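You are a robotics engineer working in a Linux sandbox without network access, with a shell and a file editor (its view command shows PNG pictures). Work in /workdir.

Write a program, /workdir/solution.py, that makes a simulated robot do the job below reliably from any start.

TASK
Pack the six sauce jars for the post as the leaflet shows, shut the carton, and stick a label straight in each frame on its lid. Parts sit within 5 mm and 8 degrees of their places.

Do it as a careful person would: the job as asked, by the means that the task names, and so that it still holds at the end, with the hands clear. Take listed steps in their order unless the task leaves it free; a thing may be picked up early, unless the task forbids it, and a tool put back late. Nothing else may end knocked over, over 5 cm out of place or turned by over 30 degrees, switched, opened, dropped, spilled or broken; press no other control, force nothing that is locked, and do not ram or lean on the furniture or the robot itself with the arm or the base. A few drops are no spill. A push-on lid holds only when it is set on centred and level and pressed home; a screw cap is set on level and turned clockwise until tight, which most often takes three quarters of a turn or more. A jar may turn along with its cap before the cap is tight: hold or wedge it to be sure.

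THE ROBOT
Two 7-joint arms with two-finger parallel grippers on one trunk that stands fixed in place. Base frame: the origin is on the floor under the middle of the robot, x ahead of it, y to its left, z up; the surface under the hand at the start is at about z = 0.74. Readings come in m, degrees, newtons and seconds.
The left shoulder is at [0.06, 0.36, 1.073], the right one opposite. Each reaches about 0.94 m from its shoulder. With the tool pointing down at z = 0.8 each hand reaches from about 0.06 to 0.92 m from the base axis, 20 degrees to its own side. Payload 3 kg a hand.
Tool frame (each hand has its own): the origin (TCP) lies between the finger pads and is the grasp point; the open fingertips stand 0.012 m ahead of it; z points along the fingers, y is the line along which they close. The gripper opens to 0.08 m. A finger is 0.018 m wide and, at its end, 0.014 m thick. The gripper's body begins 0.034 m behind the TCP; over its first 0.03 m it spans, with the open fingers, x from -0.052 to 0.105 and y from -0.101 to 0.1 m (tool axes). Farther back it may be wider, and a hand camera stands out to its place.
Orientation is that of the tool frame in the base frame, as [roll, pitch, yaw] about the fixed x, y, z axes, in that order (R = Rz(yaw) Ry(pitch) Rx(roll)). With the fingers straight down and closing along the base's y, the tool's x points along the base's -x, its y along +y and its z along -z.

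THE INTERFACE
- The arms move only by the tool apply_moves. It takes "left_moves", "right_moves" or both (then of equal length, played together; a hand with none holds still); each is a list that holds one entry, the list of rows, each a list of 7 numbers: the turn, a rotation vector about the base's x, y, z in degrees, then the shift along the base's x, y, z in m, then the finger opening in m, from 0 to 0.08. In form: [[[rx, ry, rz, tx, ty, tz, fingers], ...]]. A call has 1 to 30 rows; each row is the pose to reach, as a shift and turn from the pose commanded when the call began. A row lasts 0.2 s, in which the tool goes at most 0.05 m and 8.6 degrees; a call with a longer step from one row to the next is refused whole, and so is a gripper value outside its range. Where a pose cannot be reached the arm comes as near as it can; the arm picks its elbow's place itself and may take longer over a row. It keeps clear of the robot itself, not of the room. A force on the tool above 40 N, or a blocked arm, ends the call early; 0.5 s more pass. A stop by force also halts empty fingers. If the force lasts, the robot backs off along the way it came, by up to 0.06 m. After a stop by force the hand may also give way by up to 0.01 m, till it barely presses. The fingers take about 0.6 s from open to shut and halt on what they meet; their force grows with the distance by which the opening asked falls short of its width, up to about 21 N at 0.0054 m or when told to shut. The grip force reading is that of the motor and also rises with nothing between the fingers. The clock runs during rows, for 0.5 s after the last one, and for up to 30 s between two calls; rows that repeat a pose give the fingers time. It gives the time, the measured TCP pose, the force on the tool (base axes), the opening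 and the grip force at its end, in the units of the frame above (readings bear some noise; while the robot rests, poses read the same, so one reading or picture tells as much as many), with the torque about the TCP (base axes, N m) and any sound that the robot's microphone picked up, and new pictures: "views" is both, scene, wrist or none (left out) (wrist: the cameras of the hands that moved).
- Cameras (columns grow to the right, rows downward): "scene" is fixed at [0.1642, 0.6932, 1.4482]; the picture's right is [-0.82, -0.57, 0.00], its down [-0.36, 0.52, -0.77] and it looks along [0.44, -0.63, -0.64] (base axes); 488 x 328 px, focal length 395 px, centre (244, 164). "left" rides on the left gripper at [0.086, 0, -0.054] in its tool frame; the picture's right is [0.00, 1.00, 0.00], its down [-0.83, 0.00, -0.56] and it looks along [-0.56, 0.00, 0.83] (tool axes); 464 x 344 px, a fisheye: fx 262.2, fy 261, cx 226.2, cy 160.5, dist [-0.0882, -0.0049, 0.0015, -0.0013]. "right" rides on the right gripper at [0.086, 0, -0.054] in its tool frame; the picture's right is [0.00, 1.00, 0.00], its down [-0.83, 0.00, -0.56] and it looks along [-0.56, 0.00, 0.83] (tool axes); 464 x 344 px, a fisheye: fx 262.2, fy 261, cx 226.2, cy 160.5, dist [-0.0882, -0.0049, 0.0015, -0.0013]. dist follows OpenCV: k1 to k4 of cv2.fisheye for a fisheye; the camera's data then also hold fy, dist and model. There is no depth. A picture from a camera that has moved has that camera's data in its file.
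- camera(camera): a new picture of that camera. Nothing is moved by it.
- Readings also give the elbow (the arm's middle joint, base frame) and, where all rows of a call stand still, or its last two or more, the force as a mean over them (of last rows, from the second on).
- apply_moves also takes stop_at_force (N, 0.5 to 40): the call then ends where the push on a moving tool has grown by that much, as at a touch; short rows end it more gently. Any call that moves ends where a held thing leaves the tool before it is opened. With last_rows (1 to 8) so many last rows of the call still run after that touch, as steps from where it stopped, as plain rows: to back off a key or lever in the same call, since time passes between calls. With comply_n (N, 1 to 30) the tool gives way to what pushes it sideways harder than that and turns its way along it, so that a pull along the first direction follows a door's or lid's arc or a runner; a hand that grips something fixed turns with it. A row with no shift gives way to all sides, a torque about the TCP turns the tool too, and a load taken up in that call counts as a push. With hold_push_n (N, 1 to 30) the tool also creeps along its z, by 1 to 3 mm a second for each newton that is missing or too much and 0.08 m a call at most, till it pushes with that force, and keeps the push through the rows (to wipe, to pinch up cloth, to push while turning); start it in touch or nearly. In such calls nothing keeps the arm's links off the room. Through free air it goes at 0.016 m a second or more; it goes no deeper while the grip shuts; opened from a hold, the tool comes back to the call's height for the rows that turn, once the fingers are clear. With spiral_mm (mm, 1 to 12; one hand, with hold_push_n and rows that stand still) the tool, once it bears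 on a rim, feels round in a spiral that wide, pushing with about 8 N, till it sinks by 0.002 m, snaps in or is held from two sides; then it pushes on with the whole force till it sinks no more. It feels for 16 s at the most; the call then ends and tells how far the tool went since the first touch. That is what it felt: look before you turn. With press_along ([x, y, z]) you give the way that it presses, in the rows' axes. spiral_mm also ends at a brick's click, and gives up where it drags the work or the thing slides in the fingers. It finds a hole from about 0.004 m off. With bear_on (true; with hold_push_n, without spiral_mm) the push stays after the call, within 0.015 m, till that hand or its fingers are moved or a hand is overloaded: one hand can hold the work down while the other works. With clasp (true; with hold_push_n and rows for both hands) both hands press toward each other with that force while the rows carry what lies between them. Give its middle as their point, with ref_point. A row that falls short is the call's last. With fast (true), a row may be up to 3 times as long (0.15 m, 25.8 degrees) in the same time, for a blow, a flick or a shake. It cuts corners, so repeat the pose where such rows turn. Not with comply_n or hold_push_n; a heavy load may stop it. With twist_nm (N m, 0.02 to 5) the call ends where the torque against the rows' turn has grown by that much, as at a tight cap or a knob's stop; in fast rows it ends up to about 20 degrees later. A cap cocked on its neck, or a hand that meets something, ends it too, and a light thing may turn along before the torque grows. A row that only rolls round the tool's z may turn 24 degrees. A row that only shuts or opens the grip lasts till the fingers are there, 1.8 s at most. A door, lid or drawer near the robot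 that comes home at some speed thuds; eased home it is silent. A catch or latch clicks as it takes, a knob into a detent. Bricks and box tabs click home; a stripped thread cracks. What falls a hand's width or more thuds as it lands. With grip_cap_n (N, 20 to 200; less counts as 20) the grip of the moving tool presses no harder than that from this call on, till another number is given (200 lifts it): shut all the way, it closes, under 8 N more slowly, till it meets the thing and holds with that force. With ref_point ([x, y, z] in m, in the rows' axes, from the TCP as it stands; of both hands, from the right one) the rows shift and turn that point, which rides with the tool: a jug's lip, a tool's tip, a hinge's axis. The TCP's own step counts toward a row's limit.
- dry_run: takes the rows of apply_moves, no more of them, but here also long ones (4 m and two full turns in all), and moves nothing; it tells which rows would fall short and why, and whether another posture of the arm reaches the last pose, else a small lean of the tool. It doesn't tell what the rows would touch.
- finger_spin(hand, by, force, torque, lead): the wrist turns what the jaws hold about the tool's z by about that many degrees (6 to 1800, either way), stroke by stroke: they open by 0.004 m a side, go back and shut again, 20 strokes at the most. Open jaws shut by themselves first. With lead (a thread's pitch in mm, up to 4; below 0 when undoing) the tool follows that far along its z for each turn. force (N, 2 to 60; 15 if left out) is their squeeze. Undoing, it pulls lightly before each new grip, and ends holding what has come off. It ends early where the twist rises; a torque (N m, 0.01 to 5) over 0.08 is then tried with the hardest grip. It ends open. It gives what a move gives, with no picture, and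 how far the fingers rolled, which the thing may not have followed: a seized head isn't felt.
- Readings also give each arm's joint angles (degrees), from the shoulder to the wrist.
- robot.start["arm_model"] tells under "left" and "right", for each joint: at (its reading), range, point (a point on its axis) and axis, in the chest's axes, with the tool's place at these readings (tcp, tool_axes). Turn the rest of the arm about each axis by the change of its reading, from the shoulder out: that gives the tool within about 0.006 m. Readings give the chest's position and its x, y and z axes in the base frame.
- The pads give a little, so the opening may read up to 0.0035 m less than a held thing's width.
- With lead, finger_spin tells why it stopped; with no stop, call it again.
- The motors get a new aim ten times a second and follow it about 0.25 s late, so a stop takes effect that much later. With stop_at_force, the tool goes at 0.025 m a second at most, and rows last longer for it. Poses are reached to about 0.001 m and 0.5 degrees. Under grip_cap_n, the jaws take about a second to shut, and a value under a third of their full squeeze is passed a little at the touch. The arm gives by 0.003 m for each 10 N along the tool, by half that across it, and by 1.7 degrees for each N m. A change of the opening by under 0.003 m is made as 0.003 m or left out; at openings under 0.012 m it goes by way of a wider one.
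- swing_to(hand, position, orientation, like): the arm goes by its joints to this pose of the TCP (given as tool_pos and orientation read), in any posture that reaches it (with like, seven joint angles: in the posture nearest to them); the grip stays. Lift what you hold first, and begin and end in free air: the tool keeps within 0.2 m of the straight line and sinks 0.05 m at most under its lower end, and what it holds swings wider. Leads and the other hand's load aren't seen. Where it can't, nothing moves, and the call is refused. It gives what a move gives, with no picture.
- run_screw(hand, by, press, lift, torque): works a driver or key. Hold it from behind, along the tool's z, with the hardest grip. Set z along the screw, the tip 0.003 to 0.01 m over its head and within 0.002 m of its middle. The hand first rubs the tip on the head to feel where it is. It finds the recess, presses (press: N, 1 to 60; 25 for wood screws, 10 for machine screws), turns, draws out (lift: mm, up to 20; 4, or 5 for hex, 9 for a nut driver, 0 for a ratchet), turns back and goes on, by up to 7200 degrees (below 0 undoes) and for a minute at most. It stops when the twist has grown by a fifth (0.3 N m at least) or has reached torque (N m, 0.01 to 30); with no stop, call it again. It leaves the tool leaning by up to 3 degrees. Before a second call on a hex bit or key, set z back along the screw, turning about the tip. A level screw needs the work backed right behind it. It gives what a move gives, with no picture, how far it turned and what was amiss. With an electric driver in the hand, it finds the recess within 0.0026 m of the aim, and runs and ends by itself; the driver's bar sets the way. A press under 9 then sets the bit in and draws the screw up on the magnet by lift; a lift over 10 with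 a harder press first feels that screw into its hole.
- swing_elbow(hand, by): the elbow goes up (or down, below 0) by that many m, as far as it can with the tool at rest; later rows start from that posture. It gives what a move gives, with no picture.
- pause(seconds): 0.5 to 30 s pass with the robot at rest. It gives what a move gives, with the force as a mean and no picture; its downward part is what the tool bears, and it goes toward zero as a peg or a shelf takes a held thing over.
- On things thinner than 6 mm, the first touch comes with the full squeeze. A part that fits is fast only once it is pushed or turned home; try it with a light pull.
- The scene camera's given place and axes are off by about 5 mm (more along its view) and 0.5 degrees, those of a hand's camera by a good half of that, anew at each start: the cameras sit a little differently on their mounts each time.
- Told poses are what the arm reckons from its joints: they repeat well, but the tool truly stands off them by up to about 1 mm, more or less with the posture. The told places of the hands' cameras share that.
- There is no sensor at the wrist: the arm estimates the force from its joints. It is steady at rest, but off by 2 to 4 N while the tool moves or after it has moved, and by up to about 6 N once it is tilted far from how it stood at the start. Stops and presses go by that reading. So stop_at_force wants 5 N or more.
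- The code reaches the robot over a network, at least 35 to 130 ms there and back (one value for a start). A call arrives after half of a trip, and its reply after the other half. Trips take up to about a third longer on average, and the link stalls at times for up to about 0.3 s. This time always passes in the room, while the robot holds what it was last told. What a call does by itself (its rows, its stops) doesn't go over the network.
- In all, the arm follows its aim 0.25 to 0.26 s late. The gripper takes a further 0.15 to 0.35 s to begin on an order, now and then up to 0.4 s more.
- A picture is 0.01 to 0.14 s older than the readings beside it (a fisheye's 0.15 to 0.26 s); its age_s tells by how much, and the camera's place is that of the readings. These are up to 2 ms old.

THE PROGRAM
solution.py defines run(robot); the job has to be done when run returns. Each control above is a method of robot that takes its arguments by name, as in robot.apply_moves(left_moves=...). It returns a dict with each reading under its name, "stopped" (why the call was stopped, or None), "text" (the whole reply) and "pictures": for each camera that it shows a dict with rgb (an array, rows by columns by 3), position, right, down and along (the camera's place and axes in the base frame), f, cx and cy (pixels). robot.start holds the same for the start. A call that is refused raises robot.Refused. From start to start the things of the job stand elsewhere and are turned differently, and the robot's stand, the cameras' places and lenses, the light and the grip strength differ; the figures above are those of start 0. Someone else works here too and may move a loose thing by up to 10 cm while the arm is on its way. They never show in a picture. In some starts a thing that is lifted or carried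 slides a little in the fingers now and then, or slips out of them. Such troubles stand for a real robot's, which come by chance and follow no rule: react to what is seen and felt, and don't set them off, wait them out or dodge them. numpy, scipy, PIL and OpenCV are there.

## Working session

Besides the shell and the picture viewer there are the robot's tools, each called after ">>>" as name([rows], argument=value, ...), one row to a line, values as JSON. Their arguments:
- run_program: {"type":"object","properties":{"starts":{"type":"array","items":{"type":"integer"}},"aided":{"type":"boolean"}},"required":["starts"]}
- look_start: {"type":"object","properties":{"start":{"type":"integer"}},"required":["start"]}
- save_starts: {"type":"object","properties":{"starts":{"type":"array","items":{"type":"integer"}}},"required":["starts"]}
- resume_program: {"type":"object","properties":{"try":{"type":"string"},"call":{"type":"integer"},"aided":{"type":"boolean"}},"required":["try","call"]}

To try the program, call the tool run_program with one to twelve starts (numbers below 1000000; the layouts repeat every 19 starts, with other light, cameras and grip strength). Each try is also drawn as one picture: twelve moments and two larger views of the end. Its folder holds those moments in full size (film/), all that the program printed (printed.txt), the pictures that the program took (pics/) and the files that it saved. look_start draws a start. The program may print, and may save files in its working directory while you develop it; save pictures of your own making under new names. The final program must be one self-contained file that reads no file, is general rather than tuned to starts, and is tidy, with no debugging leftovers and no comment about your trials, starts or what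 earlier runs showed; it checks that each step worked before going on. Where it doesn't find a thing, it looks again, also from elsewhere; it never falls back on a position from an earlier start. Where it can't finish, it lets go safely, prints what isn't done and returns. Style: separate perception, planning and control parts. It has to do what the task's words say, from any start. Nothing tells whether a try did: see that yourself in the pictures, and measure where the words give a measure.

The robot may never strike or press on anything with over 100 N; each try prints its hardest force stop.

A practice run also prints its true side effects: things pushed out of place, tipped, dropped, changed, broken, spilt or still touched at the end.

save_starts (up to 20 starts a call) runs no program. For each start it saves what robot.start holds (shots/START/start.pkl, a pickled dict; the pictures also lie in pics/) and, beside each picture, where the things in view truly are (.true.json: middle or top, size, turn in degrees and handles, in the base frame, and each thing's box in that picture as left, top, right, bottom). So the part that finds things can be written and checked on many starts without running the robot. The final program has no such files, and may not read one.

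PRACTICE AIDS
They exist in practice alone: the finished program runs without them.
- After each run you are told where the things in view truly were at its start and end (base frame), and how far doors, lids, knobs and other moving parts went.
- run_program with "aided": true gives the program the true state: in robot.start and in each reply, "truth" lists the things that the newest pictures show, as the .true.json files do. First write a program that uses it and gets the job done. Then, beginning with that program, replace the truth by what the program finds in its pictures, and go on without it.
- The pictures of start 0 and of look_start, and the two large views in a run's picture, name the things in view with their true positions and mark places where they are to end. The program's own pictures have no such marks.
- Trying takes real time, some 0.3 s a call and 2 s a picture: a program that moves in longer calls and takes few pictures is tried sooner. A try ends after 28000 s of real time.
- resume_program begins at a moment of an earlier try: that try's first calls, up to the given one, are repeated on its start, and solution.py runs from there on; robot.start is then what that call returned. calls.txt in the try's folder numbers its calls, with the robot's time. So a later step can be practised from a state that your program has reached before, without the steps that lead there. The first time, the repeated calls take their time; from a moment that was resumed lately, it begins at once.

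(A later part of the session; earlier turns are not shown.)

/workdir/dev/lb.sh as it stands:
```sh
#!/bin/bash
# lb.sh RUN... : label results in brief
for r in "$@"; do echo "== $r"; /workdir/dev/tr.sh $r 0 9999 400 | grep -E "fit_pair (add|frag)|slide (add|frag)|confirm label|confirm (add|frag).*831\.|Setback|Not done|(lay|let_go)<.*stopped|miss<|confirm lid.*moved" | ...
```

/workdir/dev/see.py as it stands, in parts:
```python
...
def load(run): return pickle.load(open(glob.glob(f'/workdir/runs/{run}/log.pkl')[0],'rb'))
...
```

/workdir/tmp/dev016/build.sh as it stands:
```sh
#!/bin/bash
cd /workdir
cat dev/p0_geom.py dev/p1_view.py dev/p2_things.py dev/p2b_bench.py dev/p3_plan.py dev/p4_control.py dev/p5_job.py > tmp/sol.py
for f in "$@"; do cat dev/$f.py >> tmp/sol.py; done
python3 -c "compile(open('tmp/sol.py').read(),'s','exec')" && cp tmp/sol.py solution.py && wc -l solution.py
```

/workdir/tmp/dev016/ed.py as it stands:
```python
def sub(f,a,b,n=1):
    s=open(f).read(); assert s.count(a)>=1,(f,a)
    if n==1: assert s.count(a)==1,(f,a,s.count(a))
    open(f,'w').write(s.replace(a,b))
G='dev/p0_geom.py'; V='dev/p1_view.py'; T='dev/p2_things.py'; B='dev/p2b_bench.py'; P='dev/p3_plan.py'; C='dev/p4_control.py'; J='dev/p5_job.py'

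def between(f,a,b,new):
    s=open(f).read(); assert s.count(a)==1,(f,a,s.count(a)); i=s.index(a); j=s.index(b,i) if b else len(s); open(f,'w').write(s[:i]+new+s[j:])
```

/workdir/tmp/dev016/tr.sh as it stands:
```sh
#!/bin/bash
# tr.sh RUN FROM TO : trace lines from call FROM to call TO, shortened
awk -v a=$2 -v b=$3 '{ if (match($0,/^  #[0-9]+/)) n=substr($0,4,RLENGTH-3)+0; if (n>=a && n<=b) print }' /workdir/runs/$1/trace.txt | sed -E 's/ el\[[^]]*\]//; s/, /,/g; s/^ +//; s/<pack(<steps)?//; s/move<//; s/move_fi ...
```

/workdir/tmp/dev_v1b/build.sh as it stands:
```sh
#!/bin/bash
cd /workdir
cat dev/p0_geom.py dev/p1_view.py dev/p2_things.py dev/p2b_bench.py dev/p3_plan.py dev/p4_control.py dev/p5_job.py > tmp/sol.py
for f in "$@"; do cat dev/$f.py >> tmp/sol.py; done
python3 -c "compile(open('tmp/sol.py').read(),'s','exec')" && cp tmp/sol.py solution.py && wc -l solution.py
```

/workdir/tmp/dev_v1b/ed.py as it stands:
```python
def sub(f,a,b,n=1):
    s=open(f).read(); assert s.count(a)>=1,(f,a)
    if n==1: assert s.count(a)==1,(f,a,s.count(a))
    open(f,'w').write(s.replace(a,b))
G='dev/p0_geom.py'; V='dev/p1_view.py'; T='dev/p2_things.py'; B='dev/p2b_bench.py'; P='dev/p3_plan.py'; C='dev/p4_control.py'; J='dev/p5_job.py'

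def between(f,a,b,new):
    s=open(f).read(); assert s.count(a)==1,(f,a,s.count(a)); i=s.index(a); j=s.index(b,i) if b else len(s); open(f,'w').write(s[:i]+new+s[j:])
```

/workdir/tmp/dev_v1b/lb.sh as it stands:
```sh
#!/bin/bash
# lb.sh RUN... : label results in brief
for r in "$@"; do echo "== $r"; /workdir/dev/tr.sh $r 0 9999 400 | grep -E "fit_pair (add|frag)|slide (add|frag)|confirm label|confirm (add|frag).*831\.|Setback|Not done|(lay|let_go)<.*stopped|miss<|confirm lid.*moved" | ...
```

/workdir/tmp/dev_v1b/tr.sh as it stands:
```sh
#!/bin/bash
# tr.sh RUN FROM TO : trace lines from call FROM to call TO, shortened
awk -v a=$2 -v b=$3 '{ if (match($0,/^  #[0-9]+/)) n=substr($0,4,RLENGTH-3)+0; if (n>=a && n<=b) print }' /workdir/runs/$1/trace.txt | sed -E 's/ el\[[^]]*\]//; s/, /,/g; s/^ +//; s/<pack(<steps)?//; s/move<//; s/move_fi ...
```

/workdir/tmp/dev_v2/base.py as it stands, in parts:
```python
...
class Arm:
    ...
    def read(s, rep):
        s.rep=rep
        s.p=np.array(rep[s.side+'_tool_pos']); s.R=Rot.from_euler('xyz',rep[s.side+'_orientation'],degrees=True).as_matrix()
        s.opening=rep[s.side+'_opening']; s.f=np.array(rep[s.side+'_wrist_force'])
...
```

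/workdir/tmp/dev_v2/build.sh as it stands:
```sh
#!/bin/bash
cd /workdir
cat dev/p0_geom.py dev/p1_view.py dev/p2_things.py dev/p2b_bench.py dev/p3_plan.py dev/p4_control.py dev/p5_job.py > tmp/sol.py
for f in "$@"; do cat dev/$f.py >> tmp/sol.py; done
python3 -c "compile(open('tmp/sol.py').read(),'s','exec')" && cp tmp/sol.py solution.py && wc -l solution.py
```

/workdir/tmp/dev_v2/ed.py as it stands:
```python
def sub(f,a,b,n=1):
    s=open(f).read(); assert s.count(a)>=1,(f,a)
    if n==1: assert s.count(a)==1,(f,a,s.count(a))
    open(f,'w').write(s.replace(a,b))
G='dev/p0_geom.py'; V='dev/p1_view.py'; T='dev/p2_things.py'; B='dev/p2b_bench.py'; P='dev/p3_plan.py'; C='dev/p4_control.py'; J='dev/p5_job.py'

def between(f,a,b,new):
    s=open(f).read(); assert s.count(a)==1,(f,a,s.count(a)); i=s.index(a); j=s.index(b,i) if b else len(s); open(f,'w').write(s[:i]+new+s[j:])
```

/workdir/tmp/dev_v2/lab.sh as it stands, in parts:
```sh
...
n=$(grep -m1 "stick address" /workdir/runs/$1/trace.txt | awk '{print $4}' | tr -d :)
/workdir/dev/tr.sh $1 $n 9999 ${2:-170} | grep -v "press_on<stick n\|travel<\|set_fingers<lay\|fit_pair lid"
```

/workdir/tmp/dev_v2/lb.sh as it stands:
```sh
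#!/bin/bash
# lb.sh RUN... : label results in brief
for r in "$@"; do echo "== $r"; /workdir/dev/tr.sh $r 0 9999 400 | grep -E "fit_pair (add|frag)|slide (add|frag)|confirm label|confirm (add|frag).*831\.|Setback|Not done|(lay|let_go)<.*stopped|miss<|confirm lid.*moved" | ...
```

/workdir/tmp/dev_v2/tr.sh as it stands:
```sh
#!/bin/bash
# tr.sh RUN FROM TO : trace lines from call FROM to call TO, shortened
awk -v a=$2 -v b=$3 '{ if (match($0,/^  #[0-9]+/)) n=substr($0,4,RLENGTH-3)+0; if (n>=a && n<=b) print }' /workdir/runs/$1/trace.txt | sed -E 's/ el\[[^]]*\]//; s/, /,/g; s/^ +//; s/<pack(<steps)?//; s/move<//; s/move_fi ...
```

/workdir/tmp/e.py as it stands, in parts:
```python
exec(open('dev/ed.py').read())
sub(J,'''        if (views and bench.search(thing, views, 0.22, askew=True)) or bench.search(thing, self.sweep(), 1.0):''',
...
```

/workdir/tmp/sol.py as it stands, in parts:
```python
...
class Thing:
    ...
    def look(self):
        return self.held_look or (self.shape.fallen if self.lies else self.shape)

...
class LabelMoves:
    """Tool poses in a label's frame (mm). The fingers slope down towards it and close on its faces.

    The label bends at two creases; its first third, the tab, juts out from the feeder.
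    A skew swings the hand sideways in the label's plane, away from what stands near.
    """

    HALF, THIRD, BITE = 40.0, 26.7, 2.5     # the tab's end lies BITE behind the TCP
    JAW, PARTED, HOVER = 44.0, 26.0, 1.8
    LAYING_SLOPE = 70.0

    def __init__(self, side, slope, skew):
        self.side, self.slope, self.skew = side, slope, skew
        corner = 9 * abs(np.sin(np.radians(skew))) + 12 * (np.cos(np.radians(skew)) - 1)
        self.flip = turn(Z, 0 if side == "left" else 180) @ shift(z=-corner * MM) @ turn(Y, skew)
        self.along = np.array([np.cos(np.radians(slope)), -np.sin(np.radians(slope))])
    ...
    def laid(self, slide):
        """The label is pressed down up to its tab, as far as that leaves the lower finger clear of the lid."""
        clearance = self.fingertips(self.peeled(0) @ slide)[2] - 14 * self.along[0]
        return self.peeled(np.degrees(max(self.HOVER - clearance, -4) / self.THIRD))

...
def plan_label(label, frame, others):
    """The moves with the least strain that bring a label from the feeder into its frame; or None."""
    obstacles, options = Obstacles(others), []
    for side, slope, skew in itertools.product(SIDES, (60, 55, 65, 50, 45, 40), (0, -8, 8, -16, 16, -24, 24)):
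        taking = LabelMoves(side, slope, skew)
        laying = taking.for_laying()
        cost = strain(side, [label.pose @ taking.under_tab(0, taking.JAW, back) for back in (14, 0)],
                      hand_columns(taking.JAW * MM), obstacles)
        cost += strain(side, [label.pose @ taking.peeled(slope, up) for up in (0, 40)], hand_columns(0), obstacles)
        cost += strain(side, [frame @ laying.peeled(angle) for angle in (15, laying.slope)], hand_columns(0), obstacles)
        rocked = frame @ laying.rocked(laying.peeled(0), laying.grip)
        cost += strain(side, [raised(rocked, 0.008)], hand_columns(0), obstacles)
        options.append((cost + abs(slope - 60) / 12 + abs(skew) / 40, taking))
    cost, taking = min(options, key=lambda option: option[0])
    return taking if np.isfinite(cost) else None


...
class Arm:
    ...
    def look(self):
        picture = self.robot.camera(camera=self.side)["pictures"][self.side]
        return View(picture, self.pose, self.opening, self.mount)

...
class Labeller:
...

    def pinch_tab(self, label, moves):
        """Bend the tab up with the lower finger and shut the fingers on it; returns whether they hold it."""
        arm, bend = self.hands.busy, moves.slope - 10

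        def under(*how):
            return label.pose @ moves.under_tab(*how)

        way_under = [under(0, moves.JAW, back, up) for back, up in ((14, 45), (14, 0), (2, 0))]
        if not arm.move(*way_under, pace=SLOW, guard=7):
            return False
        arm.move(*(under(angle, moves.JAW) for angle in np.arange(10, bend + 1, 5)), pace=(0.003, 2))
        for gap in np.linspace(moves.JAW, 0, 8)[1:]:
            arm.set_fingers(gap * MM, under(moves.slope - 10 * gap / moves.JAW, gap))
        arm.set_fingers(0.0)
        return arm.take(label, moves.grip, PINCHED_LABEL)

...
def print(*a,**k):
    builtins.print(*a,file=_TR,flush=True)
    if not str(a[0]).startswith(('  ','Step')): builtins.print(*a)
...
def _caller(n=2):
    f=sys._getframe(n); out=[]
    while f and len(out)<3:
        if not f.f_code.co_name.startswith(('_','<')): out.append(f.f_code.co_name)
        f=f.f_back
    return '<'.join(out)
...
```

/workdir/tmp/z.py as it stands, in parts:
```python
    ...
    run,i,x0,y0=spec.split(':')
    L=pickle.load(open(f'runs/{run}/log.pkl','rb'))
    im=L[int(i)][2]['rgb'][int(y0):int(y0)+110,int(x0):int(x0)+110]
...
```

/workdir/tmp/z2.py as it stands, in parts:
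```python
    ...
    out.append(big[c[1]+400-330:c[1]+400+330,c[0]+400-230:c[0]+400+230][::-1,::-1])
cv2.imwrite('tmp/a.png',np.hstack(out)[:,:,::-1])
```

>>> run_program(starts=[169,188,52,53,109,107,161,104,157,100,165,13], aided=true)

```text
start 169: the program ran to its end; ended at 316 s after 179 calls; force stops 0; side effects: none; picture: runs/048_start169/film.png
truly, at the start (base frame, m): jar carton middle [0.612, 0.005, 0.763], turned -82.0 degrees; foam pad middle [0.408, 0.027, 0.745], turned 69.0 degrees; long divider middle [0.467, 0.29, 0.764], turned -100.0 degrees; short divider middle [0.425, 0.297, 0.764], turned -100.0 degrees; short divider middle [0.384, 0.304, 0.764], turned -100.0 degrees; net sleeve middle [0.347, -0.162, 0.764], turned -107.0 degrees; sauce jar middle [0.556, -0.162, 0.775], turned -135.0 degrees; net sleeve middle [0.368, -0.246, 0.764], turned 107.0 degrees; sauce jar middle [0.538, -0.251, 0.775], turned -116.0 degrees; net sleeve middle [0.368, -0.33, 0.764], turned 124.0 degrees; sauce jar middle [0.567, -0.326, 0.775], turned 145.0 degrees; net sleeve middle [0.459, -0.132, 0.764], turned 160.0 degrees; sauce jar middle [0.773, -0.327, 0.775], turned -116.0 degrees; net sleeve middle [0.456, -0.231, 0.764], turned 151.0 degrees; sauce jar middle [0.638, -0.202, 0.775], turned -52.0 degrees; net sleeve middle [0.451, -0.326, 0.764], turned -179.0 degrees
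truly, at the end (base frame, m): jar carton middle [0.612, 0.003, 0.763], turned -82.0 degrees; foam pad middle [0.408, 0.027, 0.745], turned 69.0 degrees; long divider middle [0.467, 0.29, 0.764], turned -100.0 degrees; short divider middle [0.425, 0.297, 0.764], turned -100.0 degrees; short divider middle [0.384, 0.304, 0.764], turned -100.0 degrees; net sleeve middle [0.347, -0.162, 0.764], turned -107.0 degrees; sauce jar middle [0.556, -0.162, 0.775], turned -135.0 degrees; net sleeve middle [0.368, -0.246, 0.764], turned 107.0 degrees; sauce jar middle [0.538, -0.251, 0.775], turned -116.0 degrees; net sleeve middle [0.368, -0.33, 0.764], turned 124.0 degrees; sauce jar middle [0.567, -0.326, 0.775], turned 145.0 degrees; net sleeve middle [0.459, -0.132, 0.764], turned 160.0 degrees; sauce jar middle [0.773, -0.327, 0.775], turned -116.0 degrees; net sleeve middle [0.456, -0.231, 0.764], turned 151.0 degrees; sauce jar middle [0.638, -0.202, 0.775], turned -52.0 degrees; net sleeve middle [0.451, -0.326, 0.764], turned -179.0 degrees
The parcel is packed, shut and labelled.
cpu 17.261883898

start 188: the program ran to its end; ended at 326 s after 187 calls; force stops 0; side effects: none; picture: runs/048_start188/film.png
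truly, at the start (base frame, m): jar carton middle [0.612, 0.005, 0.763], turned -82.0 degrees; foam pad middle [0.408, 0.027, 0.745], turned 69.0 degrees; long divider middle [0.467, 0.29, 0.764], turned -100.0 degrees; short divider middle [0.425, 0.297, 0.764], turned -100.0 degrees; short divider middle [0.384, 0.304, 0.764], turned -100.0 degrees; net sleeve middle [0.347, -0.162, 0.764], turned -107.0 degrees; sauce jar middle [0.556, -0.162, 0.775], turned -135.0 degrees; net sleeve middle [0.368, -0.246, 0.764], turned 107.0 degrees; sauce jar middle [0.538, -0.251, 0.775], turned -116.0 degrees; net sleeve middle [0.368, -0.33, 0.764], turned 124.0 degrees; sauce jar middle [0.567, -0.326, 0.775], turned 145.0 degrees; net sleeve middle [0.459, -0.132, 0.764], turned 160.0 degrees; sauce jar middle [0.773, -0.327, 0.775], turned -116.0 degrees; net sleeve middle [0.456, -0.231, 0.764], turned 151.0 degrees; sauce jar middle [0.638, -0.202, 0.775], turned -52.0 degrees; net sleeve middle [0.451, -0.326, 0.764], turned -179.0 degrees
truly, at the end (base frame, m): jar carton middle [0.612, 0.003, 0.763], turned -82.0 degrees; foam pad middle [0.408, 0.027, 0.745], turned 69.0 degrees; long divider middle [0.467, 0.29, 0.764], turned -100.0 degrees; short divider middle [0.425, 0.297, 0.764], turned -100.0 degrees; short divider middle [0.384, 0.304, 0.764], turned -100.0 degrees; net sleeve middle [0.347, -0.162, 0.764], turned -107.0 degrees; sauce jar middle [0.556, -0.162, 0.775], turned -135.0 degrees; net sleeve middle [0.368, -0.246, 0.764], turned 107.0 degrees; sauce jar middle [0.538, -0.251, 0.775], turned -116.0 degrees; net sleeve middle [0.368, -0.33, 0.764], turned 124.0 degrees; sauce jar middle [0.567, -0.326, 0.775], turned 145.0 degrees;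 net sleeve middle [0.459, -0.132, 0.764], turned 160.0 degrees; sauce jar middle [0.773, -0.327, 0.775], turned -116.0 degrees; net sleeve middle [0.456, -0.231, 0.764], turned 151.0 degrees; sauce jar middle [0.638, -0.202, 0.775], turned -52.0 degrees; net sleeve middle [0.451, -0.326, 0.764], turned -179.0 degrees
The parcel is packed, shut and labelled.
cpu 27.20478896

start 52: the program ran to its end; ended at 318 s after 188 calls; force stops 0; side effects: none; picture: runs/048_start52/film.png
truly, at the start (base frame, m): jar carton middle [0.545, 0.011, 0.763], turned -95.0 degrees; foam pad middle [0.35, 0.026, 0.745], turned -90.0 degrees; long divider middle [0.402, 0.253, 0.764], turned -84.0 degrees; short divider middle [0.36, 0.249, 0.764], turned -84.0 degrees; short divider middle [0.318, 0.244, 0.764], turned -84.0 degrees; net sleeve middle [0.306, -0.127, 0.764], turned 90.0 degrees; sauce jar middle [0.485, -0.149, 0.775], turned -144.0 degrees; net sleeve middle [0.289, -0.223, 0.764], turned -4.0 degrees; sauce jar middle [0.603, -0.35, 0.775], turned 1.0 degrees; net sleeve middle [0.308, -0.322, 0.764], turned 116.0 degrees; sauce jar middle [0.527, -0.351, 0.775], turned -88.0 degrees; net sleeve middle [0.398, -0.165, 0.764], turned 150.0 degrees; sauce jar middle [0.586, -0.161, 0.775], turned 107.0 degrees; net sleeve middle [0.395, -0.245, 0.764], turned 97.0 degrees; sauce jar middle [0.615, -0.26, 0.775], turned -147.0 degrees; net sleeve middle [0.414, -0.338, 0.764], turned 178.0 degrees
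truly, at the end (base frame, m): jar carton middle [0.549, 0.014, 0.763], turned -95.0 degrees; foam pad middle [0.35, 0.026, 0.745], turned -90.0 degrees; long divider middle [0.402, 0.253, 0.764], turned -84.0 degrees; short divider middle [0.36, 0.249, 0.764], turned -84.0 degrees; short divider middle [0.318, 0.244, 0.764], turned -84.0 degrees; net sleeve middle [0.306, -0.127, 0.764], turned 90.0 degrees; sauce jar middle [0.485, -0.149, 0.775], turned -144.0 degrees; net sleeve middle [0.289, -0.223, 0.764], turned -4.0 degrees; sauce jar middle [0.603, -0.35, 0.775], turned 1.0 degrees; net sleeve middle [0.308, -0.322, 0.764], turned 116.0 degrees; sauce jar middle [0.527, -0.351, 0.775], turned -88.0 degrees; net sleeve middle [0.398, -0.165, 0.764], turned 150.0 degrees; sauce jar middle [0.586, -0.161, 0.775], turned 107.0 degrees; net sleeve middle [0.395, -0.245, 0.764], turned 97.0 degrees; sauce jar middle [0.615, -0.26, 0.775], turned -147.0 degrees; net sleeve middle [0.414, -0.338, 0.764], turned 178.0 degrees
The parcel is packed, shut and labelled.
cpu 20.13806421

start 53: the program ran to its end; ended at 331 s after 186 calls; force stops 0; side effects: none; picture: runs/048_start53/film.png
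truly, at the start (base frame, m): jar carton middle [0.653, 0.1, 0.763], turned -91.0 degrees; foam pad middle [0.423, 0.09, 0.745], turned -96.0 degrees; long divider middle [0.503, 0.292, 0.764], turned -83.0 degrees; short divider middle [0.462, 0.287, 0.764], turned -83.0 degrees; short divider middle [0.42, 0.282, 0.764], turned -83.0 degrees; net sleeve middle [0.408, -0.074, 0.764], turned 174.0 degrees; sauce jar middle [0.653, -0.05, 0.775], turned -96.0 degrees; net sleeve middle [0.497, -0.055, 0.764], turned -36.0 degrees; sauce jar middle [0.668, -0.171, 0.775], turned -175.0 degrees; net sleeve middle [0.418, -0.23, 0.764], turned 124.0 degrees; sauce jar middle [0.596, -0.169, 0.775], turned -107.0 degrees; net sleeve middle [0.582, -0.055, 0.764], turned -174.0 degrees; sauce jar middle [0.721, -0.073, 0.775], turned -160.0 degrees; net sleeve middle [0.506, -0.151, 0.764], turned 158.0 degrees; sauce jar middle [0.819, -0.231, 0.775], turned -11.0 degrees; net sleeve middle [0.502, -0.23, 0.764], turned 175.0 degrees
truly, at the end (base frame, m): jar carton middle [0.654, 0.098, 0.763], turned -91.0 degrees; foam pad middle [0.423, 0.09, 0.745], turned -96.0 degrees; long divider middle [0.503, 0.292, 0.764], turned -83.0 degrees; short divider middle [0.462, 0.287, 0.764], turned -83.0 degrees; short divider middle [0.42, 0.282, 0.764], turned -83.0 degrees; net sleeve middle [0.408, -0.074, 0.764], turned 174.0 degrees; sauce jar middle [0.653, -0.05, 0.775], turned -96.0 degrees; net sleeve middle [0.497, -0.055, 0.764], turned -36.0 degrees; sauce jar middle [0.668, -0.171, 0.775], turned -175.0 degrees; net sleeve middle [0.418, -0.23, 0.764], turned 124.0 degrees; sauce jar middle [0.596, -0.169, 0.775], turned -107.0 degrees; net sleeve middle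 [0.582, -0.055, 0.764], turned -174.0 degrees; sauce jar middle [0.721, -0.073, 0.775], turned -160.0 degrees; net sleeve middle [0.506, -0.151, 0.764], turned 158.0 degrees; sauce jar middle [0.819, -0.231, 0.775], turned -11.0 degrees; net sleeve middle [0.502, -0.23, 0.764], turned 175.0 degrees
The parcel is packed, shut and labelled.
cpu 20.520913551

start 109: the program ran to its end; ended at 316 s after 182 calls; force stops 0; side effects: none; picture: runs/048_start109/film.png
truly, at the start (base frame, m): jar carton middle [0.545, 0.011, 0.763], turned -95.0 degrees; foam pad middle [0.35, 0.026, 0.745], turned -90.0 degrees; long divider middle [0.402, 0.253, 0.764], turned -84.0 degrees; short divider middle [0.36, 0.248, 0.764], turned -84.0 degrees; short divider middle [0.318, 0.244, 0.764], turned -84.0 degrees; net sleeve middle [0.306, -0.127, 0.764], turned 90.0 degrees; sauce jar middle [0.485, -0.15, 0.775], turned -144.0 degrees; net sleeve middle [0.289, -0.223, 0.764], turned -4.0 degrees; sauce jar middle [0.602, -0.35, 0.775], turned 1.0 degrees; net sleeve middle [0.308, -0.322, 0.764], turned 116.0 degrees; sauce jar middle [0.527, -0.351, 0.775], turned -88.0 degrees; net sleeve middle [0.398, -0.165, 0.764], turned 150.0 degrees; sauce jar middle [0.586, -0.162, 0.775], turned 107.0 degrees; net sleeve middle [0.395, -0.245, 0.764], turned 97.0 degrees; sauce jar middle [0.615, -0.26, 0.775], turned -147.0 degrees; net sleeve middle [0.414, -0.338, 0.764], turned 178.0 degrees
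truly, at the end (base frame, m): jar carton middle [0.545, 0.013, 0.763], turned -95.0 degrees; foam pad middle [0.35, 0.026, 0.745], turned -90.0 degrees; long divider middle [0.402, 0.253, 0.764], turned -84.0 degrees; short divider middle [0.36, 0.248, 0.764], turned -84.0 degrees; short divider middle [0.318, 0.244, 0.764], turned -84.0 degrees; net sleeve middle [0.306, -0.127, 0.764], turned 90.0 degrees; sauce jar middle [0.485, -0.15, 0.775], turned -144.0 degrees; net sleeve middle [0.289, -0.223, 0.764], turned -4.0 degrees; sauce jar middle [0.602, -0.35, 0.775], turned 1.0 degrees; net sleeve middle [0.308, -0.322, 0.764], turned 116.0 degrees; sauce jar middle [0.527, -0.351, 0.775], turned -88.0 degrees; net sleeve middle [0.398, -0.165, 0.764], turned 150.0 degrees; sauce jar middle [0.586, -0.162, 0.775], turned 107.0 degrees; net sleeve middle [0.395, -0.245, 0.764], turned 97.0 degrees; sauce jar middle [0.615, -0.26, 0.775], turned -147.0 degrees; net sleeve middle [0.414, -0.338, 0.764], turned 178.0 degrees
The parcel is packed, shut and labelled.
cpu 17.688376442

start 107: the program ran to its end; ended at 311 s after 182 calls; force stops 0; side effects: none; picture: runs/048_start107/film.png
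truly, at the start (base frame, m): jar carton middle [0.645, -0.059, 0.763], turned -89.0 degrees; foam pad middle [0.472, 0.028, 0.745], turned -78.0 degrees; long divider middle [0.522, 0.247, 0.764], turned -89.0 degrees; short divider middle [0.48, 0.246, 0.764], turned -89.0 degrees; short divider middle [0.438, 0.245, 0.764], turned -89.0 degrees; net sleeve middle [0.386, -0.167, 0.764], turned 59.0 degrees; sauce jar middle [0.598, -0.215, 0.775], turned -140.0 degrees; net sleeve middle [0.407, -0.25, 0.764], turned 102.0 degrees; sauce jar middle [0.634, -0.318, 0.775], turned -38.0 degrees; net sleeve middle [0.43, -0.347, 0.764], turned 91.0 degrees; sauce jar middle [0.581, -0.389, 0.775], turned -80.0 degrees; net sleeve middle [0.503, -0.207, 0.764], turned 161.0 degrees; sauce jar middle [0.683, -0.206, 0.775], turned 32.0 degrees; net sleeve middle [0.543, -0.296, 0.764], turned 88.0 degrees; sauce jar middle [0.715, -0.285, 0.775], turned 24.0 degrees; net sleeve middle [0.501, -0.373, 0.764], turned 177.0 degrees
truly, at the end (base frame, m): jar carton middle [0.646, -0.061, 0.763], turned -89.0 degrees; foam pad middle [0.472, 0.028, 0.745], turned -78.0 degrees; long divider middle [0.522, 0.247, 0.764], turned -89.0 degrees; short divider middle [0.48, 0.246, 0.764], turned -89.0 degrees; short divider middle [0.438, 0.245, 0.764], turned -89.0 degrees; net sleeve middle [0.386, -0.167, 0.764], turned 59.0 degrees; sauce jar middle [0.598, -0.215, 0.775], turned -140.0 degrees; net sleeve middle [0.407, -0.25, 0.764], turned 102.0 degrees; sauce jar middle [0.634, -0.318, 0.775], turned -38.0 degrees; net sleeve middle [0.43, -0.347, 0.764], turned 91.0 degrees; sauce jar middle [0.581, -0.389, 0.775], turned -80.0 degrees; net sleeve middle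 [0.503, -0.207, 0.764], turned 161.0 degrees; sauce jar middle [0.683, -0.206, 0.775], turned 32.0 degrees; net sleeve middle [0.543, -0.296, 0.764], turned 88.0 degrees; sauce jar middle [0.715, -0.285, 0.775], turned 24.0 degrees; net sleeve middle [0.501, -0.373, 0.764], turned 177.0 degrees
The parcel is packed, shut and labelled.
cpu 18.633841694

start 161: the program ran to its end; ended at 307 s after 182 calls; force stops 0; side effects: none; picture: runs/048_start161/film.png
truly, at the start (base frame, m): jar carton middle [0.615, 0.16, 0.763], turned -89.0 degrees; foam pad middle [0.416, 0.18, 0.745], turned -103.0 degrees; long divider middle [0.459, 0.421, 0.764], turned -68.0 degrees; short divider middle [0.42, 0.405, 0.764], turned -68.0 degrees; short divider middle [0.381, 0.39, 0.764], turned -68.0 degrees; net sleeve middle [0.36, 0.014, 0.764], turned 97.0 degrees; sauce jar middle [0.566, -0.003, 0.775], turned -138.0 degrees; net sleeve middle [0.342, -0.101, 0.764], turned -3.0 degrees; sauce jar middle [0.542, -0.104, 0.775], turned -127.0 degrees; net sleeve middle [0.373, -0.183, 0.764], turned -7.0 degrees; sauce jar middle [0.545, -0.194, 0.775], turned 142.0 degrees; net sleeve middle [0.445, 0.021, 0.764], turned 93.0 degrees; sauce jar middle [0.651, -0.011, 0.775], turned -81.0 degrees; net sleeve middle [0.43, -0.075, 0.764], turned 149.0 degrees; sauce jar middle [0.642, -0.082, 0.775], turned -54.0 degrees; net sleeve middle [0.449, -0.188, 0.764], turned -173.0 degrees
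truly, at the end (base frame, m): jar carton middle [0.616, 0.16, 0.763], turned -89.0 degrees; foam pad middle [0.416, 0.18, 0.745], turned -103.0 degrees; long divider middle [0.459, 0.421, 0.764], turned -68.0 degrees; short divider middle [0.42, 0.405, 0.764], turned -68.0 degrees; short divider middle [0.381, 0.39, 0.764], turned -68.0 degrees; net sleeve middle [0.36, 0.014, 0.764], turned 97.0 degrees; sauce jar middle [0.566, -0.003, 0.775], turned -138.0 degrees; net sleeve middle [0.342, -0.101, 0.764], turned -3.0 degrees; sauce jar middle [0.542, -0.104, 0.775], turned -127.0 degrees; net sleeve middle [0.373, -0.183, 0.764], turned -7.0 degrees; sauce jar middle [0.545, -0.194, 0.775], turned 142.0 degrees; net sleeve middle [0.445, 0.021, 0.764], turned 93.0 degrees; sauce jar middle [0.651, -0.011, 0.775], turned -81.0 degrees; net sleeve middle [0.43, -0.075, 0.764], turned 149.0 degrees; sauce jar middle [0.642, -0.082, 0.775], turned -54.0 degrees; net sleeve middle [0.449, -0.188, 0.764], turned -173.0 degrees
The parcel is packed, shut and labelled.
cpu 18.076498564

start 104: the program ran to its end; ended at 318 s after 179 calls; force stops 0; side effects: none; picture: runs/048_start104/film.png
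truly, at the start (base frame, m): jar carton middle [0.615, 0.16, 0.763], turned -89.0 degrees; foam pad middle [0.416, 0.18, 0.745], turned -103.0 degrees; long divider middle [0.459, 0.421, 0.764], turned -68.0 degrees; short divider middle [0.42, 0.405, 0.764], turned -68.0 degrees; short divider middle [0.381, 0.389, 0.764], turned -68.0 degrees; net sleeve middle [0.36, 0.014, 0.764], turned 97.0 degrees; sauce jar middle [0.566, -0.003, 0.775], turned -138.0 degrees; net sleeve middle [0.342, -0.101, 0.764], turned -3.0 degrees; sauce jar middle [0.541, -0.105, 0.775], turned -127.0 degrees; net sleeve middle [0.373, -0.184, 0.764], turned -8.0 degrees; sauce jar middle [0.545, -0.194, 0.775], turned 142.0 degrees; net sleeve middle [0.445, 0.02, 0.764], turned 93.0 degrees; sauce jar middle [0.651, -0.012, 0.775], turned -81.0 degrees; net sleeve middle [0.43, -0.075, 0.764], turned 149.0 degrees; sauce jar middle [0.642, -0.083, 0.775], turned -54.0 degrees; net sleeve middle [0.449, -0.188, 0.764], turned -173.0 degrees
truly, at the end (base frame, m): jar carton middle [0.617, 0.159, 0.763], turned -90.0 degrees; foam pad middle [0.416, 0.18, 0.745], turned -103.0 degrees; long divider middle [0.459, 0.421, 0.764], turned -68.0 degrees; short divider middle [0.42, 0.405, 0.764], turned -68.0 degrees; short divider middle [0.381, 0.389, 0.764], turned -68.0 degrees; net sleeve middle [0.36, 0.014, 0.764], turned 97.0 degrees; sauce jar middle [0.566, -0.003, 0.775], turned -138.0 degrees; net sleeve middle [0.342, -0.101, 0.764], turned -3.0 degrees; sauce jar middle [0.541, -0.105, 0.775], turned -127.0 degrees; net sleeve middle [0.373, -0.184, 0.764], turned -8.0 degrees; sauce jar middle [0.545, -0.194, 0.775], turned 142.0 degrees; net sleeve middle [0.445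, 0.02, 0.764], turned 93.0 degrees; sauce jar middle [0.651, -0.012, 0.775], turned -81.0 degrees; net sleeve middle [0.43, -0.075, 0.764], turned 149.0 degrees; sauce jar middle [0.642, -0.083, 0.775], turned -54.0 degrees; net sleeve middle [0.449, -0.188, 0.764], turned -173.0 degrees
The parcel is packed, shut and labelled.
cpu 17.740182278

start 157: the program ran to its end; ended at 305 s after 182 calls; force stops 0; side effects: none; picture: runs/048_start157/film.png
truly, at the start (base frame, m): jar carton middle [0.56, 0.106, 0.763], turned -89.0 degrees; foam pad middle [0.403, 0.077, 0.745], turned -95.0 degrees; long divider middle [0.385, 0.38, 0.764], turned -90.0 degrees; short divider middle [0.343, 0.38, 0.764], turned -90.0 degrees; short divider middle [0.301, 0.38, 0.764], turned -90.0 degrees; net sleeve middle [0.29, -0.066, 0.764], turned 90.0 degrees; sauce jar middle [0.538, -0.063, 0.775], turned -95.0 degrees; net sleeve middle [0.315, -0.142, 0.764], turned 88.0 degrees; sauce jar middle [0.496, -0.188, 0.775], turned -88.0 degrees; net sleeve middle [0.259, -0.228, 0.764], turned -28.0 degrees; sauce jar middle [0.486, -0.266, 0.775], turned -64.0 degrees; net sleeve middle [0.407, -0.224, 0.764], turned -82.0 degrees; sauce jar middle [0.618, -0.051, 0.775], turned -83.0 degrees; net sleeve middle [0.405, -0.124, 0.764], turned 136.0 degrees; sauce jar middle [0.59, -0.17, 0.775], turned 97.0 degrees; net sleeve middle [0.672, -0.235, 0.764], turned 52.0 degrees
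truly, at the end (base frame, m): jar carton middle [0.559, 0.105, 0.763], turned -89.0 degrees; foam pad middle [0.403, 0.077, 0.745], turned -95.0 degrees; long divider middle [0.385, 0.38, 0.764], turned -90.0 degrees; short divider middle [0.343, 0.38, 0.764], turned -90.0 degrees; short divider middle [0.301, 0.38, 0.764], turned -90.0 degrees; net sleeve middle [0.29, -0.066, 0.764], turned 90.0 degrees; sauce jar middle [0.538, -0.063, 0.775], turned -95.0 degrees; net sleeve middle [0.315, -0.142, 0.764], turned 88.0 degrees; sauce jar middle [0.496, -0.188, 0.775], turned -88.0 degrees; net sleeve middle [0.259, -0.228, 0.764], turned -28.0 degrees; sauce jar middle [0.486, -0.266, 0.775], turned -64.0 degrees; net sleeve middle [0.407, -0.224, 0.764], turned -82.0 degrees; sauce jar middle [0.618, -0.051, 0.775], turned -83.0 degrees; net sleeve middle [0.405, -0.124, 0.764], turned 136.0 degrees; sauce jar middle [0.59, -0.17, 0.775], turned 97.0 degrees; net sleeve middle [0.672, -0.235, 0.764], turned 52.0 degrees
The parcel is packed, shut and labelled.
cpu 18.446773841

start 100: the program ran to its end; ended at 310 s after 179 calls; force stops 0; side effects: none; picture: runs/048_start100/film.png
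truly, at the start (base frame, m): jar carton middle [0.56, 0.106, 0.763], turned -89.0 degrees; foam pad middle [0.403, 0.077, 0.745], turned -95.0 degrees; long divider middle [0.385, 0.38, 0.764], turned -90.0 degrees; short divider middle [0.343, 0.38, 0.764], turned -90.0 degrees; short divider middle [0.301, 0.38, 0.764], turned -90.0 degrees; net sleeve middle [0.29, -0.066, 0.764], turned 90.0 degrees; sauce jar middle [0.538, -0.063, 0.775], turned -95.0 degrees; net sleeve middle [0.315, -0.142, 0.764], turned 88.0 degrees; sauce jar middle [0.496, -0.188, 0.775], turned -88.0 degrees; net sleeve middle [0.259, -0.228, 0.764], turned -28.0 degrees; sauce jar middle [0.486, -0.266, 0.775], turned -64.0 degrees; net sleeve middle [0.407, -0.224, 0.764], turned -82.0 degrees; sauce jar middle [0.618, -0.051, 0.775], turned -83.0 degrees; net sleeve middle [0.405, -0.124, 0.764], turned 136.0 degrees; sauce jar middle [0.59, -0.17, 0.775], turned 97.0 degrees; net sleeve middle [0.672, -0.235, 0.764], turned 52.0 degrees
truly, at the end (base frame, m): jar carton middle [0.562, 0.102, 0.763], turned -89.0 degrees; foam pad middle [0.403, 0.077, 0.745], turned -95.0 degrees; long divider middle [0.385, 0.38, 0.764], turned -90.0 degrees; short divider middle [0.343, 0.38, 0.764], turned -90.0 degrees; short divider middle [0.301, 0.38, 0.764], turned -90.0 degrees; net sleeve middle [0.29, -0.066, 0.764], turned 90.0 degrees; sauce jar middle [0.538, -0.063, 0.775], turned -95.0 degrees; net sleeve middle [0.315, -0.142, 0.764], turned 88.0 degrees; sauce jar middle [0.496, -0.188, 0.775], turned -88.0 degrees; net sleeve middle [0.259, -0.228, 0.764], turned -28.0 degrees; sauce jar middle [0.486, -0.266, 0.775], turned -64.0 degrees; net sleeve middle [0.407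, -0.224, 0.764], turned -82.0 degrees; sauce jar middle [0.618, -0.051, 0.775], turned -83.0 degrees; net sleeve middle [0.405, -0.124, 0.764], turned 136.0 degrees; sauce jar middle [0.59, -0.17, 0.775], turned 97.0 degrees; net sleeve middle [0.672, -0.235, 0.764], turned 52.0 degrees
The parcel is packed, shut and labelled.
cpu 18.367554017

start 165: the program ran to its end; ended at 311 s after 181 calls; force stops 0; side effects: none; picture: runs/048_start165/film.png
truly, at the start (base frame, m): jar carton middle [0.626, 0.053, 0.763], turned -95.0 degrees; foam pad middle [0.428, 0.075, 0.745], turned -100.0 degrees; long divider middle [0.44, 0.285, 0.764], turned -100.0 degrees; short divider middle [0.399, 0.292, 0.764], turned -100.0 degrees; short divider middle [0.357, 0.299, 0.764], turned -100.0 degrees; net sleeve middle [0.375, -0.086, 0.764], turned 94.0 degrees; sauce jar middle [0.548, -0.115, 0.775], turned -140.0 degrees; net sleeve middle [0.361, -0.169, 0.764], turned -153.0 degrees; sauce jar middle [0.547, -0.195, 0.775], turned -117.0 degrees; net sleeve middle [0.368, -0.28, 0.764], turned 124.0 degrees; sauce jar middle [0.585, -0.269, 0.775], turned 169.0 degrees; net sleeve middle [0.465, -0.11, 0.764], turned -8.0 degrees; sauce jar middle [0.661, -0.098, 0.775], turned -65.0 degrees; net sleeve middle [0.454, -0.197, 0.764], turned 155.0 degrees; sauce jar middle [0.695, -0.218, 0.775], turned -77.0 degrees; net sleeve middle [0.713, -0.291, 0.764], turned 6.0 degrees
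truly, at the end (base frame, m): jar carton middle [0.63, 0.051, 0.763], turned -94.0 degrees; foam pad middle [0.428, 0.075, 0.745], turned -100.0 degrees; long divider middle [0.44, 0.285, 0.764], turned -100.0 degrees; short divider middle [0.399, 0.292, 0.764], turned -100.0 degrees; short divider middle [0.357, 0.299, 0.764], turned -100.0 degrees; net sleeve middle [0.375, -0.086, 0.764], turned 94.0 degrees; sauce jar middle [0.548, -0.115, 0.775], turned -140.0 degrees; net sleeve middle [0.361, -0.169, 0.764], turned -153.0 degrees; sauce jar middle [0.547, -0.195, 0.775], turned -117.0 degrees; net sleeve middle [0.368, -0.28, 0.764], turned 124.0 degrees; sauce jar middle [0.585, -0.269, 0.775], turned 169.0 degrees; net sleeve middle [0.465, -0.11, 0.764], turned -8.0 degrees; sauce jar middle [0.661, -0.098, 0.775], turned -65.0 degrees; net sleeve middle [0.454, -0.197, 0.764], turned 155.0 degrees; sauce jar middle [0.695, -0.218, 0.775], turned -77.0 degrees; net sleeve middle [0.713, -0.291, 0.764], turned 6.0 degrees
The parcel is packed, shut and labelled.
cpu 17.909869805

start 13: the program ran to its end; ended at 309 s after 184 calls; force stops 0; side effects: none; picture: runs/048_start13/film.png
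truly, at the start (base frame, m): jar carton middle [0.626, 0.053, 0.763], turned -95.0 degrees; foam pad middle [0.428, 0.075, 0.745], turned -100.0 degrees; long divider middle [0.44, 0.285, 0.764], turned -100.0 degrees; short divider middle [0.399, 0.292, 0.764], turned -100.0 degrees; short divider middle [0.357, 0.299, 0.764], turned -100.0 degrees; net sleeve middle [0.375, -0.087, 0.764], turned 94.0 degrees; sauce jar middle [0.548, -0.115, 0.775], turned -140.0 degrees; net sleeve middle [0.36, -0.169, 0.764], turned -153.0 degrees; sauce jar middle [0.547, -0.196, 0.775], turned -117.0 degrees; net sleeve middle [0.368, -0.28, 0.764], turned 124.0 degrees; sauce jar middle [0.585, -0.269, 0.775], turned 169.0 degrees; net sleeve middle [0.465, -0.11, 0.764], turned -8.0 degrees; sauce jar middle [0.661, -0.098, 0.775], turned -65.0 degrees; net sleeve middle [0.454, -0.197, 0.764], turned 155.0 degrees; sauce jar middle [0.695, -0.218, 0.775], turned -77.0 degrees; net sleeve middle [0.713, -0.292, 0.764], turned 6.0 degrees
truly, at the end (base frame, m): jar carton middle [0.63, 0.052, 0.763], turned -94.0 degrees; foam pad middle [0.428, 0.075, 0.745], turned -100.0 degrees; long divider middle [0.44, 0.285, 0.764], turned -100.0 degrees; short divider middle [0.399, 0.292, 0.764], turned -100.0 degrees; short divider middle [0.357, 0.299, 0.764], turned -100.0 degrees; net sleeve middle [0.375, -0.087, 0.764], turned 94.0 degrees; sauce jar middle [0.548, -0.115, 0.775], turned -140.0 degrees; net sleeve middle [0.36, -0.169, 0.764], turned -153.0 degrees; sauce jar middle [0.547, -0.196, 0.775], turned -117.0 degrees; net sleeve middle [0.368, -0.28, 0.764], turned 124.0 degrees; sauce jar middle [0.585, -0.269, 0.775], turned 169.0 degrees; net sleeve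 middle [0.465, -0.11, 0.764], turned -8.0 degrees; sauce jar middle [0.661, -0.098, 0.775], turned -65.0 degrees; net sleeve middle [0.454, -0.197, 0.764], turned 155.0 degrees; sauce jar middle [0.695, -0.218, 0.775], turned -77.0 degrees; net sleeve middle [0.713, -0.292, 0.764], turned 6.0 degrees
The parcel is packed, shut and labelled.
cpu 19.551439604
```

```bash
cd /workdir; for r in runs/048_start*; do echo "$(basename $r | cut -c10-) $(grep -E 'VARIANT|steeper|slide .*label|confirm (add|frag).* 83[01]\.' $r/trace.txt | sed -E 's/ +VARIANT (.).*/| \1/; s/ +slide \w+ label \[[^ ]+ [^ ]+ ([^ ]+) .*/sl \1/; s/ +steeper [^ ]+ /s/; s/.*moved \[([^ ]+ [^ ]+) .* ([^ ]+)\].*/=> \1 yaw \2/' | tr '\n' ' ')"; done
```

```text
100 | A sl -0.0 => -0.1 -0.6 yaw 1.0 | B sl -0.2 => 0.8 -0.1 yaw 0.5 
104 | B sl -7.3 => 0.1 -0.5 yaw 0.6 | C sl -2.2 s70 => 0.3 0.8 yaw 0.3 
107 | B sl -7.1 => -1.8 0.9 yaw 0.1 | C sl -8.0 s85 => -1.9 4.1 yaw -0.2 
109 | B sl 0.2 => -0.2 0.5 yaw 0.2 | C sl -0.3 s70 => 0.7 0.5 yaw 0.0 
13 | C sl 0.5 s70 => 0.1 -0.2 yaw -0.0 | A sl 0.6 => 0.8 -0.4 yaw -0.2 
157 | A sl -6.9 => -0.6 -0.1 yaw 0.1 | B sl -0.5 => -0.5 0.6 yaw -0.1 
161 | A sl -7.9 => -0.0 1.3 yaw -0.7 | B sl -8.6 => 1.1 0.0 yaw 0.3 
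165 | B sl -0.7 => -0.0 -0.3 yaw -0.0 | C sl -0.1 s70 => 0.8 0.7 yaw 0.1 
169 | A sl -0.7 => 0.5 -0.0 yaw 0.2 | B sl -0.8 => 0.2 0.4 yaw -0.2 
188 | B sl -0.2 => 0.0 -0.7 yaw 0.7 | C sl 0.2 s70 => -0.5 0.9 yaw -0.3 
52 | A sl -0.4 => -0.9 0.8 yaw 0.1 | B sl -1.8 => -1.2 1.7 yaw -0.2 
53 | C sl -1.0 s70 => -0.9 1.1 yaw 0.4 | A sl -2.5 => -1.0 0.9 yaw 0.1 
```

```bash
cd /workdir; cat > tmp/z3.py <<'E'
import pickle,sys,numpy as np,cv2
rows=[]
for run,which in (('048_start161',0),('048_start161',1),('048_start107',1),('048_start109',0)):
    L=pickle.load(open(f'runs/{run}/log.pkl','rb'))
    ids=[i for i,l in enumerate(L) if any(k in l[0] for k in ('pinch_tab','lay<','let_go')) and 'aim' not in l[0]]
    half=len(ids)//2; ids=ids[:half] if which==0 else ids[half:]
    ims=[]
    for i in ids:
        im=L[i][2]['rgb'][::-1,::-1][30:230,150:330]
        im=np.ascontiguousarray(np.clip(im*1.4,0,255).astype(np.uint8))
        cv2.putText(im,L[i][0].replace('set_fingers<','').replace('move<','')[:12],(2,195),0,0.4,(255,255,0),1); ims.append(im)
    ims=[im for k,im in enumerate(ims)]
    print(len(ims))
    row=np.hstack(ims); rows.append(row)
w=max(r.shape[1] for r in rows)
out=np.vstack([np.pad(r,((0,0),(0,w-r.shape[1]),(0,0))) for r in rows])
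cv2.imwrite('tmp/a.png',cv2.resize(out,None,fx=2000/w,fy=2000/w)[:,:,::-1])
E
python3 tmp/z3.py; dev/lb.sh 048_start161 048_start107 | cut -c1-150
```

```text
13
13
13
13
== 048_start161
   lid moved -2.5 2.3 0 | 0 0.0 0.3
fit_pair address label sup 0.90/51 
slide address label [-0.9 0.1 -7.9 | 0 -0.3 -0.1]
#91 t164.4 l let_go<stick n30 [603.8 216.7 845.4 | -176.6 -0.2 90.8] F[-1.4,0.5,1.5] op0.0256 gf0.0 STOP
   lid moved -0.8 -1.5 0 | 0 0 0.5
confirm address label sup 1.00/130  moved [0 1.3 0 | 0 0 -0.7]
fit_pair fragile label sup 0.95/55 
slide fragile label [0.4 0.1 -8.6 | 0 0 0]
#154 t265.9 l let_go<stick n30 [599.1 106.8 845.6 | -176.1 -0.2 91.2] F[-0.3,-0.2,1.0] op0.026 gf0.2 STOP
   lid moved 1.4 -0.5 0 | 0 0 0.1
confirm fragile label sup 1.00/144  moved [1.1 0 0.0 | 0 0.0 0.3]
== 048_start107
   lid moved -3.4 1.1 0 | 0 0 0
fit_pair address label sup 0.98/53 
slide address label [-1.8 0.1 -7.1 | 0 0.1 -0.1]
#91 t166.1 l let_go<stick n30 [626.1 -2.6 845.1 | -176.3 -0.2 91.6] F[-0.6,0.7,1.5] op0.026 gf0.0 STOP
confirm address label sup 1.00/132  moved [-1.8 0.9 0 | 0 0 0.1]
fit_pair fragile label sup 0.98/53 
slide fragile label [0.1 0.1 -8.0 | 0 0.0 0]
#154 t265.8 l let_go<stick n16 [636.1 -114.5 845.1 | -176.2 -0.2 91.7] F[-1.6,1.2,1.6] op0.0259 gf0.1 STOP
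   lid moved 2.9 0.4 0 | 0 0 0.2
confirm fragile label sup 1.00/144  moved [-1.9 4.1 0 | 0 0.0 -0.2]
```

View /workdir/tmp/a.png

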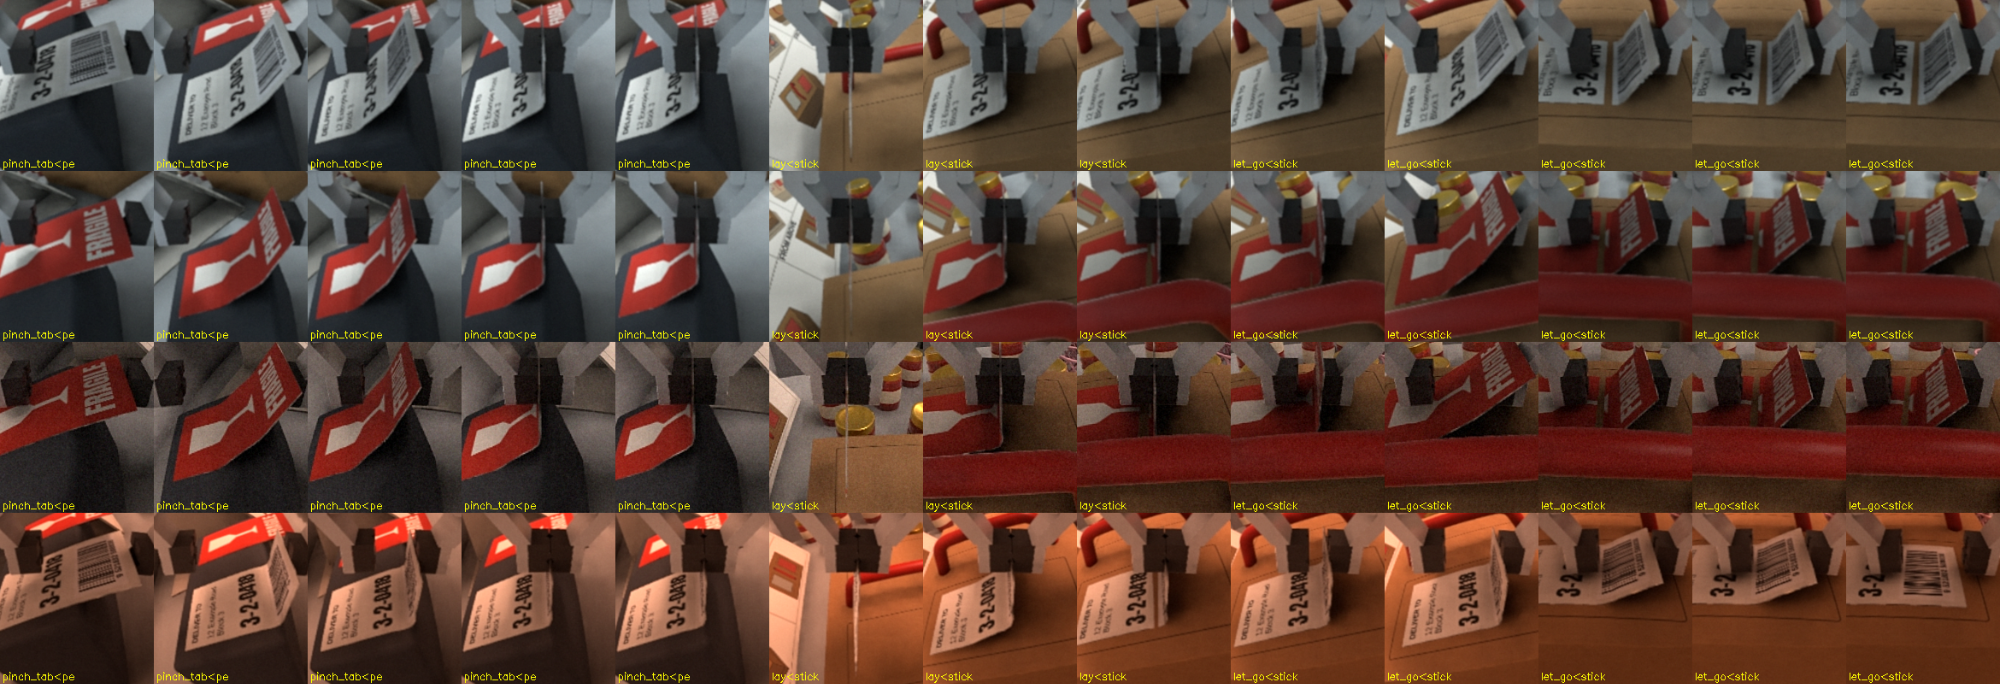

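```bash
cd /workdir; python3 - <<'E'
exec(open('dev/ed.py').read())
sub(P,"HALF, THIRD, BITE = 40.0, 26.7, 2.5     # the tab's end lies BITE behind the TCP","HALF, THIRD, BITE = 40.0, 26.7, -2.5    # the tab's end lies BITE behind the TCP")
sub(P,"(60, 55, 65, 50, 45, 40)","(60, 55, 50, 45, 40)")
sub(P,"max(self.HOVER - clearance, -4)","max(self.HOVER / 2 - clearance, -4)")
E
cat > dev/xv.py <<'E'

_play1=Arm._play
def _play2(self,poses,openings,**kw):
    c=_caller()
    _play1(self,poses,openings,**kw)
    if ('let_go' in c and 0.02<self.asked<0.028) or ('pinch_tab' in c and self.asked>0.04): self.look()
Arm._play=_play2
E
dev/build.sh tail xl xv
```

```text
2163 solution.py
```

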